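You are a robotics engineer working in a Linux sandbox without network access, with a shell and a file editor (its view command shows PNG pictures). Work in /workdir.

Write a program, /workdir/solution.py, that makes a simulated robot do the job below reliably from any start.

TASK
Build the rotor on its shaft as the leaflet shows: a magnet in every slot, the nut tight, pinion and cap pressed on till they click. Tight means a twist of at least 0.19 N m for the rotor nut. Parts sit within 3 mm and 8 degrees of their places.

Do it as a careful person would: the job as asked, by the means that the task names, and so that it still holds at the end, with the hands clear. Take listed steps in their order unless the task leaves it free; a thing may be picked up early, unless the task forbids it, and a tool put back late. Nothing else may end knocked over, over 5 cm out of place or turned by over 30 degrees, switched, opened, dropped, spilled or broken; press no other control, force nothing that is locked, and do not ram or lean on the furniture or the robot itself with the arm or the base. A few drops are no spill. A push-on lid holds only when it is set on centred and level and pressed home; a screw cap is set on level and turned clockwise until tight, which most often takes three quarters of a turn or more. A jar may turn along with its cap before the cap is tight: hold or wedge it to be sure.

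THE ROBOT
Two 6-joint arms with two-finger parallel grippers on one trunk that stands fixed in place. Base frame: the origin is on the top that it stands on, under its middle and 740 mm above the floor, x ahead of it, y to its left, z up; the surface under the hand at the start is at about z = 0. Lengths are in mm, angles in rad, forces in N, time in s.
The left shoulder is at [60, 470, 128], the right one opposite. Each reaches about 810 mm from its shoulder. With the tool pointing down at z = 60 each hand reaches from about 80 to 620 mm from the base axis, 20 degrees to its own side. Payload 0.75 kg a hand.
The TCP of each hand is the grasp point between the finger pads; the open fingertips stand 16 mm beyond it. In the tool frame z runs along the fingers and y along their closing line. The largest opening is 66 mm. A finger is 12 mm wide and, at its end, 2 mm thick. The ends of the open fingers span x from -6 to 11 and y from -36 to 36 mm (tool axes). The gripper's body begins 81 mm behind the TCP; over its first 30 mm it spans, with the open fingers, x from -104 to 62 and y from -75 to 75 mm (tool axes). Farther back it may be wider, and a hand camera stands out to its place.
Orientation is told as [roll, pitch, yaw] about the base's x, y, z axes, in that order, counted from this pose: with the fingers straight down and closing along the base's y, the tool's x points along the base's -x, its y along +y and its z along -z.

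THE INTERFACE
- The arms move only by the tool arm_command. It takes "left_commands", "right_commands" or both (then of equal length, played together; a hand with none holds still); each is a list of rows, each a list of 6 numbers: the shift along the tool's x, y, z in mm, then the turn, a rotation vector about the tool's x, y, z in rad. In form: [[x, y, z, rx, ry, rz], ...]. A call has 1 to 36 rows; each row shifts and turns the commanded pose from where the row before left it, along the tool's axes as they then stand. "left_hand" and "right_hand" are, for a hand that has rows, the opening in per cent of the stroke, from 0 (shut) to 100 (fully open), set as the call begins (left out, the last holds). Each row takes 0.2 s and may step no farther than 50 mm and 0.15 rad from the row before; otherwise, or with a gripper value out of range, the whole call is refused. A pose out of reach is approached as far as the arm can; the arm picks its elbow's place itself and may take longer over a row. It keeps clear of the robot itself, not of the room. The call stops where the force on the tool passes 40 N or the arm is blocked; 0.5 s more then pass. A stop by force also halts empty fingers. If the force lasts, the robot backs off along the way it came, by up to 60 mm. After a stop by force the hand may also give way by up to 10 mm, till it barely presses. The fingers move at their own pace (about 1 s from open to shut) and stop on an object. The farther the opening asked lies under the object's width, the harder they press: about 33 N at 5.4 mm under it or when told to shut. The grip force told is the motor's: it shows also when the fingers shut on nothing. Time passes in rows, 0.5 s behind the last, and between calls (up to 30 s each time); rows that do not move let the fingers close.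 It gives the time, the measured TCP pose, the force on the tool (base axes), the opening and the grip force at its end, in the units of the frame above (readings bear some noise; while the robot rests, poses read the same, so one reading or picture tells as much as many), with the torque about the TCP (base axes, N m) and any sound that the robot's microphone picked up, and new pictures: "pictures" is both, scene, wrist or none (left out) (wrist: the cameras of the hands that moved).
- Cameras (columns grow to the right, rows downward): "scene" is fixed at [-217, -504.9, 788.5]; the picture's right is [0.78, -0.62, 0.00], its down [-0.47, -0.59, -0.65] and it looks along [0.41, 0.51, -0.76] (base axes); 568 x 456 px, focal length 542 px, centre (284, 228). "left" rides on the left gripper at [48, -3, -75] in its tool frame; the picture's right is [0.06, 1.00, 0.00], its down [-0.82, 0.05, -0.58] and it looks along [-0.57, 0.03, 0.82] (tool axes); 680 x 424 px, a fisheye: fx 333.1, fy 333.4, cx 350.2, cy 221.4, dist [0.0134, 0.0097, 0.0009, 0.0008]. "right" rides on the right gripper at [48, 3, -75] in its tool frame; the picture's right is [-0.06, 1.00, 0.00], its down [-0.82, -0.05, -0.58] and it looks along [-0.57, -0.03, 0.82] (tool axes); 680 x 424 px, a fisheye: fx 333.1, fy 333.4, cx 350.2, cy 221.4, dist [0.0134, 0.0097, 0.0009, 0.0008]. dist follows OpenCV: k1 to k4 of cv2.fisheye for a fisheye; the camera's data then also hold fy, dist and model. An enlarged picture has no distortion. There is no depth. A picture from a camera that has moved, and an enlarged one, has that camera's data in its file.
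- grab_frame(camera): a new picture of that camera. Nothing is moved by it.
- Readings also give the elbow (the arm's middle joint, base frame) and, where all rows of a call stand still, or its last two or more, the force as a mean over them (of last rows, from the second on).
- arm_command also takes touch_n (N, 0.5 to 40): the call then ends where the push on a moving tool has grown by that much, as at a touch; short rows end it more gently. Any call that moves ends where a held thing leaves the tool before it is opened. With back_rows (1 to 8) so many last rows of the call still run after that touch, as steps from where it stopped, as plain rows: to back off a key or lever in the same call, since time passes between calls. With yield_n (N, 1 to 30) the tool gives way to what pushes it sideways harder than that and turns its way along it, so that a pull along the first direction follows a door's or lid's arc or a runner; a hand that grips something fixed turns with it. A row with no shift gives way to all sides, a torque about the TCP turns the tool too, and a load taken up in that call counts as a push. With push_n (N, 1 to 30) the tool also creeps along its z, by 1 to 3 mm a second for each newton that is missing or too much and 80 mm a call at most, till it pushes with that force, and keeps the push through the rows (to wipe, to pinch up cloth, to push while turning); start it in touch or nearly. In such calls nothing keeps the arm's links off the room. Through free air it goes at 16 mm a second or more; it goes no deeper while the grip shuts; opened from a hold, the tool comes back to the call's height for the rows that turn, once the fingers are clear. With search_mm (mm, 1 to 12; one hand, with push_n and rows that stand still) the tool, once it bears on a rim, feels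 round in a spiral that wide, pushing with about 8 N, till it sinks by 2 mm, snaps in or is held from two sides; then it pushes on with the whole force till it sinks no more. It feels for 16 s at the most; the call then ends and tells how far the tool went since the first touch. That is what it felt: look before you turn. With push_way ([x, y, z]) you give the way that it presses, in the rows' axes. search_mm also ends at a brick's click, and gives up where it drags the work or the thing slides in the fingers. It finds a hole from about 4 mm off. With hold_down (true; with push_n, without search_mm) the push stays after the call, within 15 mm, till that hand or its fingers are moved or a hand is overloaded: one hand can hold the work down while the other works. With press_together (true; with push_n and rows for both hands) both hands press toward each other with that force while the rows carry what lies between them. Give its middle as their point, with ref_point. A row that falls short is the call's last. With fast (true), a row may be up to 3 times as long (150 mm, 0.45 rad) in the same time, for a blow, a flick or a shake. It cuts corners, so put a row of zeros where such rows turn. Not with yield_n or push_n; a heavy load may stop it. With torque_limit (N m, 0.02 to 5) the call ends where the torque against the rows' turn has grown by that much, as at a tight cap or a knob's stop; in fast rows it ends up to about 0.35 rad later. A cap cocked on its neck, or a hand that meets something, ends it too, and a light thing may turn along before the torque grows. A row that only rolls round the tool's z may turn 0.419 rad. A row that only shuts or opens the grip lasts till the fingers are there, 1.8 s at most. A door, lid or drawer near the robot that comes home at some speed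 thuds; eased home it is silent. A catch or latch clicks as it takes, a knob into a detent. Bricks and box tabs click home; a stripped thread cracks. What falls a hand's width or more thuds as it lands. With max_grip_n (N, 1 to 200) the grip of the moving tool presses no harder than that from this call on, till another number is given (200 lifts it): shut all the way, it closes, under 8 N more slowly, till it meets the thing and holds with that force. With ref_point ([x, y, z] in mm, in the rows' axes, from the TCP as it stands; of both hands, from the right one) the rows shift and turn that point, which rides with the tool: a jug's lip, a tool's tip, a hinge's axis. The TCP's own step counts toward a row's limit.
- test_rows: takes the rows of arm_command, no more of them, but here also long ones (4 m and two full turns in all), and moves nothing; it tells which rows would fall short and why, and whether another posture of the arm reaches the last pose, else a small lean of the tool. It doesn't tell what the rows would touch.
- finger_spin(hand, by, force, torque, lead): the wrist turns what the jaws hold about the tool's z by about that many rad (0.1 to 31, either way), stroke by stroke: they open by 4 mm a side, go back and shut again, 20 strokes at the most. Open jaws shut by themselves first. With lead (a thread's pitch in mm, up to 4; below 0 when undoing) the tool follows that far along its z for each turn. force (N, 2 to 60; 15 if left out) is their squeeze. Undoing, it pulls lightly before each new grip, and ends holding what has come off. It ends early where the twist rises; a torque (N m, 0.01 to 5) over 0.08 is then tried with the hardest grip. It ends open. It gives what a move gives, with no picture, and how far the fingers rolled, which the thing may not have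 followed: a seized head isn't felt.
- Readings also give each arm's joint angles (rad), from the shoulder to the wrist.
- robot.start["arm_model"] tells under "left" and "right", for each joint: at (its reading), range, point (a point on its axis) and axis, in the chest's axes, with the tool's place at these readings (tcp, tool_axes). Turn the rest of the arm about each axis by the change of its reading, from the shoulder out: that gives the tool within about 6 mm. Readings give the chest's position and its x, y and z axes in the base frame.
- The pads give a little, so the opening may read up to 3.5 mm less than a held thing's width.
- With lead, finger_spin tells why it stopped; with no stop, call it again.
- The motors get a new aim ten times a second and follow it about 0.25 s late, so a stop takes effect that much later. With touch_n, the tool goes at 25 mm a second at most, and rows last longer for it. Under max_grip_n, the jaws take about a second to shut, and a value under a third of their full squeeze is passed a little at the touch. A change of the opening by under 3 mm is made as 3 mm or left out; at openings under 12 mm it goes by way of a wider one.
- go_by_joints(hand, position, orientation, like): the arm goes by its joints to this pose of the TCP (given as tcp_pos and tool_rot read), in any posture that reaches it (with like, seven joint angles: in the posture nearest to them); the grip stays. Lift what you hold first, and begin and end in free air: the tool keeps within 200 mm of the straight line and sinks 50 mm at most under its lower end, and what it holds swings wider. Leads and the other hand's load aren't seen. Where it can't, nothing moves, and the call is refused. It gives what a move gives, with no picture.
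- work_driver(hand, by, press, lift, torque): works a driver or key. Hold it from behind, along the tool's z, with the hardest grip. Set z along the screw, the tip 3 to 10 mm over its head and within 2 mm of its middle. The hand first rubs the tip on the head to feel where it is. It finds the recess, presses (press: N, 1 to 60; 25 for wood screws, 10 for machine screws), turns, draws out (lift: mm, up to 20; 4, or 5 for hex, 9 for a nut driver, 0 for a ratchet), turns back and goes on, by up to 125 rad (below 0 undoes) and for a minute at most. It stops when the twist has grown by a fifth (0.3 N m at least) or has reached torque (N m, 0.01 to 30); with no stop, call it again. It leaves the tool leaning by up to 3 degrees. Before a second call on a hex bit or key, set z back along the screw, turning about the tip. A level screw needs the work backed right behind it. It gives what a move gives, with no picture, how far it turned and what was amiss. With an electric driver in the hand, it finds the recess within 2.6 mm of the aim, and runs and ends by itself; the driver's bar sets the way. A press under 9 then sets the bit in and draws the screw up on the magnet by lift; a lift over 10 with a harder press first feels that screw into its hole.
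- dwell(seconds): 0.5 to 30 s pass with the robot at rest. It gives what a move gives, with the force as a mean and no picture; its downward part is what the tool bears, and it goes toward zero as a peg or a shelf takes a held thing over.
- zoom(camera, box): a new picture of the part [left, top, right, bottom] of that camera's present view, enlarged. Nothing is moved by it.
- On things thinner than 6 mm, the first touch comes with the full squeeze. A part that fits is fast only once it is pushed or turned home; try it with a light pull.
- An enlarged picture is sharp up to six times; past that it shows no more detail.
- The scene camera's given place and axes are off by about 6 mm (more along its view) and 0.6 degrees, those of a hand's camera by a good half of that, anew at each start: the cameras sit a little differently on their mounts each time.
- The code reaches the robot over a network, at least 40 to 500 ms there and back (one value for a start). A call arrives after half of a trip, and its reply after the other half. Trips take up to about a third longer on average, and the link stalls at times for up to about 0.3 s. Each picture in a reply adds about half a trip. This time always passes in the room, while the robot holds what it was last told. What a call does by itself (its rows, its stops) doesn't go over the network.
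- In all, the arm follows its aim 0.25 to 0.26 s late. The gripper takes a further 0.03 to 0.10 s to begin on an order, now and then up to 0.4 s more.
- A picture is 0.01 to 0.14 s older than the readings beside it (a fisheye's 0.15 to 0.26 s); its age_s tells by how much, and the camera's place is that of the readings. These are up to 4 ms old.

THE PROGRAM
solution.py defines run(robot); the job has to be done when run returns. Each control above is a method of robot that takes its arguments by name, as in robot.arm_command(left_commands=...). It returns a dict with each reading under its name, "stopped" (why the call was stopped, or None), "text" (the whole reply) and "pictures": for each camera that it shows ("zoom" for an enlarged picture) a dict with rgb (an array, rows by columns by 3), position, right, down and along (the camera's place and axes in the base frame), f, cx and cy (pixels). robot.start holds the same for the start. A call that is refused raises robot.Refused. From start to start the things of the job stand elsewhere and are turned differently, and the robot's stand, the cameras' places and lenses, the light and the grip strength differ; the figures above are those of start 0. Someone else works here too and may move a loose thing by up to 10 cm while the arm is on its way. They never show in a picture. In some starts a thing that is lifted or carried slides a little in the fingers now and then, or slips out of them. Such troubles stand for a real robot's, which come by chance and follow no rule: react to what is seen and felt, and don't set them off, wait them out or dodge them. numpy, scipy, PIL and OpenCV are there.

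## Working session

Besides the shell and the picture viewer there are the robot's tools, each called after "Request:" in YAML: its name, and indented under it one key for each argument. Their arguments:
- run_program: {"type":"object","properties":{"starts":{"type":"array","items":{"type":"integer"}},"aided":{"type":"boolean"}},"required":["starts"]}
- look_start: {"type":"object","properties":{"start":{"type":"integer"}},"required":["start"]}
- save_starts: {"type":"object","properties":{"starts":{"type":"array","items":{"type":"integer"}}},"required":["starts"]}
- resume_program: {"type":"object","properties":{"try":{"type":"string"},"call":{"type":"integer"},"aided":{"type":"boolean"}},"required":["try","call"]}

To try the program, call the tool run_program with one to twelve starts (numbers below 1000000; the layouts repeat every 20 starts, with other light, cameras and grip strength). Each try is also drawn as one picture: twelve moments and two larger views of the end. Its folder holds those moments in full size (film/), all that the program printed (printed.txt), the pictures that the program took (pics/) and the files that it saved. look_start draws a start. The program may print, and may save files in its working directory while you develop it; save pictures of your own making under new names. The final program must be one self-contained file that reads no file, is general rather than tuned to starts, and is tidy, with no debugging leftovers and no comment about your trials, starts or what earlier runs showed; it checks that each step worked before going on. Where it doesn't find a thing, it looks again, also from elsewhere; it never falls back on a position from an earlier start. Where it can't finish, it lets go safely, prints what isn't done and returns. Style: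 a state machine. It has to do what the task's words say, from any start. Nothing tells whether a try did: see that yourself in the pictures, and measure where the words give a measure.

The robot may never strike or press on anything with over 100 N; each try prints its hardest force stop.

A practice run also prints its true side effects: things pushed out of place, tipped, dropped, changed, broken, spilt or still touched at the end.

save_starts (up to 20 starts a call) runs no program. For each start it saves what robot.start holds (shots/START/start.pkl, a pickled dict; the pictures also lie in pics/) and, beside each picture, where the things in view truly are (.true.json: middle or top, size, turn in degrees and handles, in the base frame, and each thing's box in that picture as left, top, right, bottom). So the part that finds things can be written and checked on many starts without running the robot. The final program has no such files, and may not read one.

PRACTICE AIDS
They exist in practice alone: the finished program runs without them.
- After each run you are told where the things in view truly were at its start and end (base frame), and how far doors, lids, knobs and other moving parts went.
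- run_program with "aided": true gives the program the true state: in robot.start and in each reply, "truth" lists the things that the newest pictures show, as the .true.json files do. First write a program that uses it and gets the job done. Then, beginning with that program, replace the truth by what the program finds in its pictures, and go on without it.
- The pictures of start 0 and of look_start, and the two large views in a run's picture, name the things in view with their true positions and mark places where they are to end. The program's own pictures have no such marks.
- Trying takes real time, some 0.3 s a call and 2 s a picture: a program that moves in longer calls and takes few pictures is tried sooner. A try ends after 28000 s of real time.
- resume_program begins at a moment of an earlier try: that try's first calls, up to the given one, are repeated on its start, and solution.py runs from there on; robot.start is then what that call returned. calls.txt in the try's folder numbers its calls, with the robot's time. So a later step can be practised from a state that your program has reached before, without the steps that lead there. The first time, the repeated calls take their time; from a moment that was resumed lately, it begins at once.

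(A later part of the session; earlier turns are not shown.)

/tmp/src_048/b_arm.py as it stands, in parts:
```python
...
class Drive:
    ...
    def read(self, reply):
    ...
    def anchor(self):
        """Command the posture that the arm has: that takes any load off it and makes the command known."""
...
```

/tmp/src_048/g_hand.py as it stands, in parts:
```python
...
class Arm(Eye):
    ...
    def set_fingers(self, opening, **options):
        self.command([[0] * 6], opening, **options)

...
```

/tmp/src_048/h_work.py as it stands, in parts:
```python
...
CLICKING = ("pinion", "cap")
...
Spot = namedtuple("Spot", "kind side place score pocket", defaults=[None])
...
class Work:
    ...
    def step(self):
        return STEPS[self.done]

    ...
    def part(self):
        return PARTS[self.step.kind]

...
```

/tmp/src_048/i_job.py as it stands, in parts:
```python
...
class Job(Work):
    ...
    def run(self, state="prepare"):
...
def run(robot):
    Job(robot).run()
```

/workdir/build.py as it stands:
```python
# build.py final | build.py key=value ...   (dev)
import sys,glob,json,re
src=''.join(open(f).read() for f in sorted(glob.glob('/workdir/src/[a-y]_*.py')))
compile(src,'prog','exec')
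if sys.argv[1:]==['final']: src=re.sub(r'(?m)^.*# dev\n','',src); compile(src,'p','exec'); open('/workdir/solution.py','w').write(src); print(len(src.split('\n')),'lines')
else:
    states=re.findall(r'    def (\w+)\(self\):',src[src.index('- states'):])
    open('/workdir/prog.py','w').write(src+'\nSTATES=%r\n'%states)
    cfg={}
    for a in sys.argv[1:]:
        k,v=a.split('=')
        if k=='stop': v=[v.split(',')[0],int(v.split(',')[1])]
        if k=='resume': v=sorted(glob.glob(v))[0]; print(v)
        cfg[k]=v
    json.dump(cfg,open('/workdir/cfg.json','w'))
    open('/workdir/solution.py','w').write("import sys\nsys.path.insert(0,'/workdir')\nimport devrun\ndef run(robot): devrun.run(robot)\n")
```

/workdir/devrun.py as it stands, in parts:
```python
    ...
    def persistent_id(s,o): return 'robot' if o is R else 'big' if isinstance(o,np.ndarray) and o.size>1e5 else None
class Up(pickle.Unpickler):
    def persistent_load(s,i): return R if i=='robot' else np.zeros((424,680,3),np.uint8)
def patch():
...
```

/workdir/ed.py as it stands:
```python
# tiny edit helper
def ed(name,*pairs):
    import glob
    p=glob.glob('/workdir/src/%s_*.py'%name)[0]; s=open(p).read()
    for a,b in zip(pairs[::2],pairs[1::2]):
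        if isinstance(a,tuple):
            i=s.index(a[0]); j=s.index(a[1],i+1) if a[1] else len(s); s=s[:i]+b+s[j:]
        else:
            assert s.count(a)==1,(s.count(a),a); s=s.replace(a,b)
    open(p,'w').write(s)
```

Request:
run_program:
  starts: [108,109,110,111]

```text
start 108: the program ran to its end; ended at 1223 s after 627 calls; force stops 0; side effects: none; picture: runs/048_start108/film.png
truly, at the start (base frame, mm): brass end ring middle [32.0, 192.0, 4.0], turned -151.0 degrees; brass end ring middle [49.0, 297.0, 4.0], turned 171.0 degrees; slotted rotor core middle [163.0, 184.0, 10.0], turned 168.0 degrees; slotted rotor core middle [191.0, 302.0, 10.0], turned -163.0 degrees; rotor magnet middle [58.0, -85.0, 16.0], turned -87.0 degrees; rotor magnet middle [60.0, -121.0, 16.0], turned -87.0 degrees; rotor magnet middle [61.0, -157.0, 16.0], turned -87.0 degrees; rotor magnet middle [63.0, -193.0, 16.0], turned -87.0 degrees; rotor magnet middle [64.0, -229.0, 16.0], turned -87.0 degrees; rotor magnet middle [66.0, -265.0, 16.0], turned -87.0 degrees; rotor magnet middle [124.0, -82.0, 16.0], turned -87.0 degrees; rotor magnet middle [126.0, -118.0, 16.0], turned -87.0 degrees; rotor magnet middle [127.0, -154.0, 16.0], turned -87.0 degrees; rotor magnet middle [129.0, -190.0, 16.0], turned -87.0 degrees; rotor magnet middle [130.0, -226.0, 16.0], turned -87.0 degrees; rotor magnet middle [132.0, -262.0, 16.0], turned -87.0 degrees
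truly, at the end (base frame, mm): brass end ring middle [200.0, 40.0, 50.0], turned 177.0 degrees; brass end ring middle [200.0, 40.0, 98.0], turned 180.0 degrees; slotted rotor core middle [200.0, 40.0, 64.0], turned 177.0 degrees; slotted rotor core middle [200.0, 40.0, 84.0], turned 177.0 degrees; rotor magnet middle [182.0, 51.0, 64.0], turned -32.0 degrees; rotor magnet middle [201.0, 60.0, 64.0], turned -93.0 degrees; rotor magnet middle [219.0, 49.0, 64.0], turned 28.0 degrees; rotor magnet middle [218.0, 29.0, 64.0], turned -33.0 degrees; rotor magnet middle [199.0, 19.0, 64.0], turned -92.0 degrees; rotor magnet middle [182.0, 30.0, 64.0], turned -152.0 degrees; rotor magnet middle [182.0, 51.0, 84.0], turned -33.0 degrees; rotor magnet middle [201.0, 60.0, 84.0], turned 87.0 degrees; rotor magnet middle [218.0, 49.0, 84.0], turned 27.0 degrees; rotor magnet middle [218.0, 29.0, 84.0], turned -33.0 degrees; rotor magnet middle [199.0, 19.0, 84.0], turned -93.0 degrees; rotor magnet middle [181.0, 30.0, 84.0], turned -151.0 degrees

start 109: the program ran to its end; ended at 1222 s after 630 calls; force stops 0; side effects: none; picture: runs/048_start109/film.png
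truly, at the start (base frame, mm): brass end ring middle [22.0, 118.0, 4.0], turned -126.0 degrees; brass end ring middle [81.0, 235.0, 4.0], turned -179.0 degrees; slotted rotor core middle [195.0, 187.0, 10.0], turned 143.0 degrees; slotted rotor core middle [229.0, 328.0, 10.0], turned -164.0 degrees; rotor magnet middle [109.0, -111.0, 16.0], turned -112.0 degrees; rotor magnet middle [96.0, -145.0, 16.0], turned -112.0 degrees; rotor magnet middle [82.0, -178.0, 16.0], turned -112.0 degrees; rotor magnet middle [69.0, -211.0, 16.0], turned -112.0 degrees; rotor magnet middle [55.0, -245.0, 16.0], turned -112.0 degrees; rotor magnet middle [42.0, -278.0, 16.0], turned -112.0 degrees; rotor magnet middle [170.0, -136.0, 16.0], turned -112.0 degrees; rotor magnet middle [157.0, -169.0, 16.0], turned -112.0 degrees; rotor magnet middle [143.0, -203.0, 16.0], turned -112.0 degrees; rotor magnet middle [130.0, -236.0, 16.0], turned -112.0 degrees; rotor magnet middle [117.0, -269.0, 16.0], turned -112.0 degrees; rotor magnet middle [103.0, -303.0, 16.0], turned -112.0 degrees
truly, at the end (base frame, mm): brass end ring middle [200.0, 40.0, 98.0], turned 178.0 degrees; brass end ring middle [200.0, 40.0, 50.0], turned 178.0 degrees; slotted rotor core middle [200.0, 40.0, 84.0], turned 178.0 degrees; slotted rotor core middle [200.0, 40.0, 64.0], turned 178.0 degrees; rotor magnet middle [182.0, 50.0, 64.0], turned 147.0 degrees; rotor magnet middle [200.0, 60.0, 64.0], turned -92.0 degrees; rotor magnet middle [219.0, 49.0, 64.0], turned -152.0 degrees; rotor magnet middle [218.0, 29.0, 64.0], turned -33.0 degrees; rotor magnet middle [199.0, 18.0, 64.0], turned -92.0 degrees; rotor magnet middle [182.0, 30.0, 64.0], turned -153.0 degrees; rotor magnet middle [182.0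, 51.0, 84.0], turned 148.0 degrees; rotor magnet middle [200.0, 60.0, 84.0], turned 88.0 degrees; rotor magnet middle [218.0, 49.0, 84.0], turned 28.0 degrees; rotor magnet middle [218.0, 28.0, 84.0], turned -32.0 degrees; rotor magnet middle [199.0, 19.0, 84.0], turned -92.0 degrees; rotor magnet middle [182.0, 30.0, 84.0], turned -152.0 degrees

start 110: the program ran to its end; ended at 1113 s after 611 calls; force stops 0; side effects: none; picture: runs/048_start110/film.png
truly, at the start (base frame, mm): brass end ring middle [30.0, 148.0, 4.0], turned -164.0 degrees; brass end ring middle [69.0, 320.0, 4.0], turned 118.0 degrees; slotted rotor core middle [191.0, 166.0, 10.0], turned 133.0 degrees; slotted rotor core middle [192.0, 299.0, 10.0], turned -158.0 degrees; rotor magnet middle [35.0, -100.0, 16.0], turned -86.0 degrees; rotor magnet middle [37.0, -136.0, 16.0], turned -86.0 degrees; rotor magnet middle [40.0, -171.0, 16.0], turned -86.0 degrees; rotor magnet middle [42.0, -207.0, 16.0], turned -86.0 degrees; rotor magnet middle [44.0, -243.0, 16.0], turned -86.0 degrees; rotor magnet middle [47.0, -279.0, 16.0], turned -86.0 degrees; rotor magnet middle [101.0, -95.0, 16.0], turned -86.0 degrees; rotor magnet middle [103.0, -131.0, 16.0], turned -86.0 degrees; rotor magnet middle [105.0, -167.0, 16.0], turned -86.0 degrees; rotor magnet middle [108.0, -203.0, 16.0], turned -86.0 degrees; rotor magnet middle [110.0, -239.0, 16.0], turned -86.0 degrees; rotor magnet middle [113.0, -275.0, 16.0], turned -86.0 degrees
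truly, at the end (base frame, mm): brass end ring middle [201.0, 40.0, 50.0], turned 177.0 degrees; brass end ring middle [200.0, 40.0, 98.0], turned 177.0 degrees; slotted rotor core middle [200.0, 40.0, 64.0], turned 178.0 degrees; slotted rotor core middle [200.0, 40.0, 84.0], turned 177.0 degrees; rotor magnet middle [199.0, 20.0, 84.0], turned -92.0 degrees; rotor magnet middle [200.0, 61.0, 64.0], turned -93.0 degrees; rotor magnet middle [218.0, 50.0, 64.0], turned 27.0 degrees; rotor magnet middle [217.0, 29.0, 64.0], turned -32.0 degrees; rotor magnet middle [200.0, 19.0, 64.0], turned -91.0 degrees; rotor magnet middle [182.0, 30.0, 64.0], turned -151.0 degrees; rotor magnet middle [182.0, 52.0, 84.0], turned 147.0 degrees; rotor magnet middle [201.0, 62.0, 84.0], turned 87.0 degrees; rotor magnet middle [218.0, 50.0, 84.0], turned 27.0 degrees; rotor magnet middle [217.0, 29.0, 84.0], turned -33.0 degrees; rotor magnet middle [181.0, 31.0, 84.0], turned -153.0 degrees; rotor magnet middle [182.0, 50.0, 64.0], turned 149.0 degrees

start 111: the program ran to its end; ended at 1117 s after 557 calls; force stops 0; side effects: none; picture: runs/048_start111/film.png
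truly, at the start (base frame, mm): brass end ring middle [42.0, 151.0, 4.0], turned -131.0 degrees; brass end ring middle [102.0, 290.0, 4.0], turned 132.0 degrees; slotted rotor core middle [181.0, 187.0, 10.0], turned 170.0 degrees; slotted rotor core middle [227.0, 340.0, 10.0], turned 172.0 degrees; rotor magnet middle [74.0, -94.0, 16.0], turned -99.0 degrees; rotor magnet middle [68.0, -130.0, 16.0], turned -99.0 degrees; rotor magnet middle [63.0, -166.0, 16.0], turned -99.0 degrees; rotor magnet middle [57.0, -201.0, 16.0], turned -99.0 degrees; rotor magnet middle [52.0, -237.0, 16.0], turned -99.0 degrees; rotor magnet middle [46.0, -272.0, 16.0], turned -99.0 degrees; rotor magnet middle [139.0, -104.0, 16.0], turned -99.0 degrees; rotor magnet middle [133.0, -140.0, 16.0], turned -99.0 degrees; rotor magnet middle [128.0, -176.0, 16.0], turned -99.0 degrees; rotor magnet middle [123.0, -211.0, 16.0], turned -99.0 degrees; rotor magnet middle [117.0, -247.0, 16.0], turned -99.0 degrees; rotor magnet middle [112.0, -282.0, 16.0], turned -99.0 degrees
truly, at the end (base frame, mm): brass end ring middle [200.0, 40.0, 50.0], turned 178.0 degrees; brass end ring middle [200.0, 40.0, 98.0], turned 177.0 degrees; slotted rotor core middle [200.0, 40.0, 64.0], turned 178.0 degrees; slotted rotor core middle [200.0, 40.0, 84.0], turned 178.0 degrees; rotor magnet middle [182.0, 51.0, 64.0], turned 149.0 degrees; rotor magnet middle [200.0, 61.0, 64.0], turned 89.0 degrees; rotor magnet middle [218.0, 50.0, 64.0], turned 29.0 degrees; rotor magnet middle [217.0, 29.0, 64.0], turned -31.0 degrees; rotor magnet middle [199.0, 19.0, 64.0], turned -91.0 degrees; rotor magnet middle [182.0, 30.0, 64.0], turned -152.0 degrees; rotor magnet middle [182.0, 51.0, 84.0],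 turned 148.0 degrees; rotor magnet middle [201.0, 61.0, 84.0], turned 88.0 degrees; rotor magnet middle [219.0, 50.0, 84.0], turned 28.0 degrees; rotor magnet middle [218.0, 28.0, 84.0], turned -32.0 degrees; rotor magnet middle [199.0, 19.0, 84.0], turned -92.0 degrees; rotor magnet middle [182.0, 30.0, 84.0], turned -152.0 degrees
```

```bash
cd /workdir; ls runs/048_start108 runs/048_start108/film; tail -5 runs/048_start108/calls.txt | cut -c1-250; cat runs/048_start1*/printed.txt; python3 -c "
import cv2; print(cv2.imread('runs/048_start108/film.png').shape)"
```

```text
runs/048_start108:
calls.txt
film
film.png
pics
printed.txt
solution.py

runs/048_start108/film:
00_0s.png
01_38s.png
02_87s.png
03_125s.png
04_182s.png
05_286s.png
06_413s.png
07_650s.png
08_763s.png
09_892s.png
10_1100s.png
11_1223s.png
623 1214.0 s go_by_joints
624 1215.9 s arm_command
625 1216.0 s zoom
626 1221.7 s arm_command
627 1223.4 s arm_command
(1000, 1280, 3)
```

View /workdir/runs/048_start108/film.png

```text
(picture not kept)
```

```bash
cd /workdir; ls -d runs/*start92; f=$(ls -d runs/*start92|tail -1); awk '/CHOOSE 17/{f=1} f' $f/out.txt | grep -E "check|TEXT|PRESS|CHOOSE|short|TROUB" | cut -c1-150; echo; for r in runs/03[89]* runs/04[345]*; do awk '/CHOOSE 1[6-9]/{n=$4} /check/{if(n)c[n]=$0} /heard/{h[n]++} END{if(c[19]){s=""; for(i=16;i<20;i++){gsub(/.*\[|\]/,"",c[i]); split(c[i],a," "); s=s sprintf("%5.1f(%d)",a[3],h[i])}; printf "%s |", s}}' $r/out.txt 2>/dev/null; done | fold -w 204
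```

```text
runs/044_start92
 582 1239.5 CHOOSE 17 pinion
 608 1293.3   = short 0.842
 610 1296.1   = check [ 0.01 -0.02  0.81  0.   -0.   -0.  ]
 610 1296.1 PRESS 17 pinion
 619 1314.9   TEXT arm_command None heard: snap
 622 1318.4   = check [-0.06 -0.01 -0.24  0.   -0.   -0.  ]
 622 1318.4 CHOOSE 18 bearing
 627 1334.3 TROUBLE the fingers missed the bearing
 637 1350.1 CHOOSE 18 bearing
 646 1373.0   TEXT arm_command None heard: thud
 647 1374.5 TROUBLE the left arm was stopped
 657 1391.8 CHOOSE 18 bearing
 660 1402.6 CHOOSE 18 bearing
 662 1409.4 CHOOSE 18 bearing
 664 1416.2 CHOOSE 18 bearing
 667 1425.7 CHOOSE 18 bearing
 690 1483.1   = short 12.397
 692 1485.3   = check [ 0.09 -0.02 12.94 -0.09 -0.01  0.  ]
 692 1485.3 PRESS 18 bearing
 699 1498.8   = check [-0.08  0.17  0.43 -0.   -0.   -0.  ]
 699 1498.8 CHOOSE 19 cap
 727 1554.7   = short 1.136
 729 1557.0   = check [-0.05 -0.21  1.46  0.01  0.01  0.  ]
 729 1557.0 PRESS 19 cap
 735 1569.9   TEXT arm_command None heard: snap
 738 1572.8   = check [-0.07  0.04  1.4  -0.   -0.    0.  ]
 738 1572.8 CHOOSE 20 

  0.1(0) -0.2(1)  0.4(0)  0.2(1) | -0.1(0)  0.0(1) -0.1(0)  0.3(1) | -0.6(0) -0.4(1)  0.2(0)  1.2(1) |  0.0(0) -0.5(1)  0.0(0) -0.2(1) |  0.1(0) -0.2(1)  0.0(0)  0.4(1) |  0.9(0) -0.4(1)  0.4(0)  0.3(1) |
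 -0.3(0) -0.2(1) -0.1(0)  0.4(1) |  0.8(0) -0.3(1) -0.1(0)  0.3(1) |  0.4(0) -0.8(1)  0.7(0)  0.4(1) |  0.5(0) -0.2(1)  0.6(0)  0.1(1) |  0.7(0) -0.1(1)  0.8(0)  0.4(1) |  0.6(0) -0.3(1)  0.1(0)  0.1(1) |
  0.6(0) -0.2(1)  0.7(0)  0.1(1) |  0.8(0) -0.2(1)  0.7(0)  0.2(1) |  0.1(0) -0.1(1)  0.3(0)  0.9(1) | -0.4(0) -0.0(1)  0.6(0)  0.8(1) | -0.2(0) -0.3(1)  0.6(0)  0.3(1) |  0.4(0) -0.1(1)  0.6(0)  0.4(1) |
  0.4(0) -0.2(1)  0.8(0)  0.4(1) |  0.1(0) -0.3(1)  0.2(0)  1.6(1) |  0.6(0) -0.3(1)  0.8(0)  0.4(1) |  0.1(0) -0.2(1)  0.6(0) -0.3(1) |  0.7(0) -0.2(1)  0.7(0)  0.3(1) |  0.4(1)  0.1(1)  0.4(0)  0.3(1) |
 -0.3(0) -0.2(1)  0.4(1)  1.4(1) |  0.9(0) -0.1(1)  0.5(1)  0.6(1) |  0.3(1) -0.1(1)  0.7(0)  0.1(1) |  0.4(1) -0.3(1)  0.6(0)  0.1(1) |  0.2(0)  0.0(1)  0.9(1)  0.1(1) |
```

```bash
cd /workdir; for r in runs/03[89]* runs/04[345]*; do awk -v r=$r '/CHOOSE 19/{n=1} /CHOOSE 20/{if(n)printf "%s:%s | ", substr(r,6,3) "/" substr(r,15), s} n&&/check/{gsub(/.*\[|\]/,""); s=s sprintf(" %.1f",$3)} n&&/snap/{s=s "*"}' $r/out.txt 2>/dev/null; done | fold -w 200; echo; ls runs/044_start92/ck | tail -4; cat > x1.py <<'E'
job.yaws.pop(); job.tries['press']=1; job.proud=1.4; job.at_seat=True
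job.run('press')
E
python3 build.py "resume=runs/044_start92/ck/0738_choose*" exec=x1.py
```

```text
038/60: 1.5 1.2* 0.2 | 038/61: 1.5* 0.3 | 038/62: 1.4* 1.2 | 038/63: 1.3 1.2* -0.2 | 038/64: 1.4* 0.4 | 038/65: 1.5* 0.3 | 038/66: 1.7* 0.4 | 038/67: 1.2 1.1* 0.3 | 038/68: 1.3 1.2* 0.4 | 038/69: 1.0*
 0.1 | 038/70: 1.5* 0.4 | 038/73: 1.5* 0.1 | 039/71: 1.4* 0.1 | 039/72: 1.4* 0.2 | 039/74: 2.1 1.9* 0.9 | 039/75: 1.7* 0.8 | 039/77: 1.5* 0.3 | 039/78: 1.6* 0.4 | 039/79: 1.4* 0.4 | 039/80: 1.4* 1.6 |
 039/81: 1.4* 0.4 | 039/82: 1.2* -0.3 | 039/93: 1.6* 0.3 | 044/86: 1.3* 0.3 | 044/92: 1.5* 1.4 | 045/102: 1.3* 0.6 | 045/97: 1.3 1.1* 0.1 | 045/98: 1.7* 0.1 | 045/99: 1.1* 0.1 | 
0729_press_19.pkl
0736_inspect_19.pkl
0738_choose_20.pkl
0738_finish_20.pkl
runs/044_start92/ck/0738_choose_20.pkl
```

Request:
resume_program:
  try: "044_start92"
  call: 738

```text
start 92: the program ran to its end; ended at 1573 s after 0 calls; force stops 0; side effects: none; picture: runs/049_start92/film.png
truly, at the start (base frame, mm): brass end ring middle [25.0, 187.0, 4.0], turned -143.0 degrees; brass end ring middle [117.0, 228.0, 4.0], turned -173.0 degrees; slotted rotor core middle [202.0, 158.0, 10.0], turned 162.0 degrees; slotted rotor core middle [259.0, 329.0, 10.0], turned -168.0 degrees; rotor magnet middle [109.0, -117.0, 16.0], turned -117.0 degrees; rotor magnet middle [93.0, -150.0, 16.0], turned -117.0 degrees; rotor magnet middle [76.0, -182.0, 16.0], turned -117.0 degrees; rotor magnet middle [60.0, -214.0, 16.0], turned -117.0 degrees; rotor magnet middle [43.0, -246.0, 16.0], turned -117.0 degrees; rotor magnet middle [27.0, -278.0, 16.0], turned -117.0 degrees; rotor magnet middle [168.0, -148.0, 16.0], turned -117.0 degrees; rotor magnet middle [151.0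, -180.0, 16.0], turned -117.0 degrees; rotor magnet middle [135.0, -212.0, 16.0], turned -117.0 degrees; rotor magnet middle [119.0, -244.0, 16.0], turned -117.0 degrees; rotor magnet middle [102.0, -276.0, 16.0], turned -117.0 degrees; rotor magnet middle [86.0, -308.0, 16.0], turned -117.0 degrees
truly, at the end (base frame, mm): brass end ring middle [200.0, 40.0, 98.0], turned 179.0 degrees; brass end ring middle [200.0, 40.0, 50.0], turned 178.0 degrees; slotted rotor core middle [200.0, 40.0, 84.0], turned 178.0 degrees; slotted rotor core middle [200.0, 40.0, 64.0], turned 177.0 degrees; rotor magnet middle [201.0, 60.0, 64.0], turned -93.0 degrees; rotor magnet middle [219.0, 49.0, 64.0], turned -153.0 degrees; rotor magnet middle [217.0, 28.0, 64.0], turned -33.0 degrees; rotor magnet middle [199.0, 19.0, 64.0], turned 86.0 degrees; rotor magnet middle [182.0, 52.0, 84.0], turned -32.0 degrees; rotor magnet middle [218.0, 50.0, 84.0], turned 28.0 degrees; rotor magnet middle [218.0, 29.0, 84.0], turned -32.0 degrees; rotor magnet middle [200.0, 62.0, 84.0], turned -92.0 degrees; rotor magnet middle [199.0, 19.0, 84.0], turned -91.0 degrees; rotor magnet middle [181.0, 30.0, 84.0], turned -151.0 degrees; rotor magnet middle [183.0, 51.0, 64.0], turned 147.0 degrees; pinion bearing middle [200.0, 40.0, 133.0], turned 100.0 degrees
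crash TypeError('Spot.__new__() takes from 5 to 6 positional arguments but 7 were given')
```

```bash
cd /workdir; python3 - <<'E'
s=open('devrun.py').read()
s=s.replace("""class Up(pickle.Unpickler):
""","""class OldSpot:
    def __new__(c,*a): return P.Spot(*a[:5])
class Up(pickle.Unpickler):
    def find_class(s,m,n): return OldSpot if n=='Spot' else super().find_class(m,n)
""")
open('devrun.py','w').write(s)
E
cat defaults.txt; cat > x1.py <<'E'
job.yaws.pop(); job.tries['press']=1; job.proud=1.4; job.at_seat=True
job.low_things={'left':[],'right':[]}
job.run('press')
E
python3 build.py "resume=runs/044_start92/ck/0738_choose*" exec=x1.py
```

```text
{'mishaps':[]}
runs/044_start92/ck/0738_choose_20.pkl
```

Request:
resume_program:
  try: "044_start92"
  call: 738

```text
start 92: the program ran to its end; ended at 1598 s after 12 calls; force stops 0; side effects: none; picture: runs/050_start92/film.png
truly, at the start (base frame, mm): brass end ring middle [25.0, 187.0, 4.0], turned -143.0 degrees; brass end ring middle [117.0, 228.0, 4.0], turned -173.0 degrees; slotted rotor core middle [202.0, 158.0, 10.0], turned 162.0 degrees; slotted rotor core middle [259.0, 329.0, 10.0], turned -168.0 degrees; rotor magnet middle [109.0, -117.0, 16.0], turned -117.0 degrees; rotor magnet middle [93.0, -150.0, 16.0], turned -117.0 degrees; rotor magnet middle [76.0, -182.0, 16.0], turned -117.0 degrees; rotor magnet middle [60.0, -214.0, 16.0], turned -117.0 degrees; rotor magnet middle [43.0, -246.0, 16.0], turned -117.0 degrees; rotor magnet middle [27.0, -278.0, 16.0], turned -117.0 degrees; rotor magnet middle [168.0, -148.0, 16.0], turned -117.0 degrees; rotor magnet middle [151.0, -180.0, 16.0], turned -117.0 degrees; rotor magnet middle [135.0, -212.0, 16.0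], turned -117.0 degrees; rotor magnet middle [119.0, -244.0, 16.0], turned -117.0 degrees; rotor magnet middle [102.0, -276.0, 16.0], turned -117.0 degrees; rotor magnet middle [86.0, -308.0, 16.0], turned -117.0 degrees
truly, at the end (base frame, mm): brass end ring middle [200.0, 40.0, 98.0], turned 179.0 degrees; brass end ring middle [200.0, 40.0, 50.0], turned 178.0 degrees; slotted rotor core middle [200.0, 40.0, 84.0], turned 178.0 degrees; slotted rotor core middle [200.0, 40.0, 64.0], turned 177.0 degrees; pinion bearing middle [200.0, 40.0, 133.0], turned 100.0 degrees; rotor nut middle [200.0, 40.0, 107.0], turned 155.0 degrees; sun pinion middle [200.0, 40.0, 124.0], turned 180.0 degrees; retaining cap middle [200.0, 40.0, 147.0], turned -76.0 degrees; magnet comb middle [97.0, -213.0, 6.0], turned -117.0 degrees; pinion block middle [247.0, -116.0, 10.0], turned -88.0 degrees
```

```bash
cd /workdir; cat runs/050*/out.txt | cut -c1-150
```

```text
 738    0.0 PRESS 19 cap
 746 1588.3 INSPECT 19 cap
 748 1590.2   see 001 r fixture r8.5 q0.84 v0.50 s0 hand[-0.  -0.1  0.  -0.3 -0.1 -0.1] own[ 0.1  0.1 -0.1 -7.9  4.5 -0. ]
 748 1590.2   = check [ 0.05  0.07  1.74 -0.01  0.   -0.  ]
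 748 1590.2 CHOOSE 20 
 748 1590.2 FINISH 20 
```

```bash
cd /workdir; python3 - <<'E'
from ed import ed
ed('i',
'''        if unheard or self.proud > (2.0 if clicked or step.kind in ("magnet", "nut") else 1.0):
            return "press"
''','''        firm = clicked or self.tries["press"] > 2
        if unheard or self.proud > (2.5 if firm else 2.0 if step.kind in ("magnet", "nut") else 1.0):
            return "press"
        if step.kind in CLICKING:
            print("The %s is pressed on; %s click was heard." % (step.kind, "its" if clicked else "no"))
''',
'''        arm.anchor()
        arm.set_fingers(self.part.opening)
        self.tries["tight"]''','''        print("The nut is tightened with %.2f N m." % max(torques))
        arm.anchor()
        arm.set_fingers(self.part.opening)
        self.tries["tight"]''')
E
python3 build.py; awk 'length>120' src/*.py
```

```text
(no output)
```

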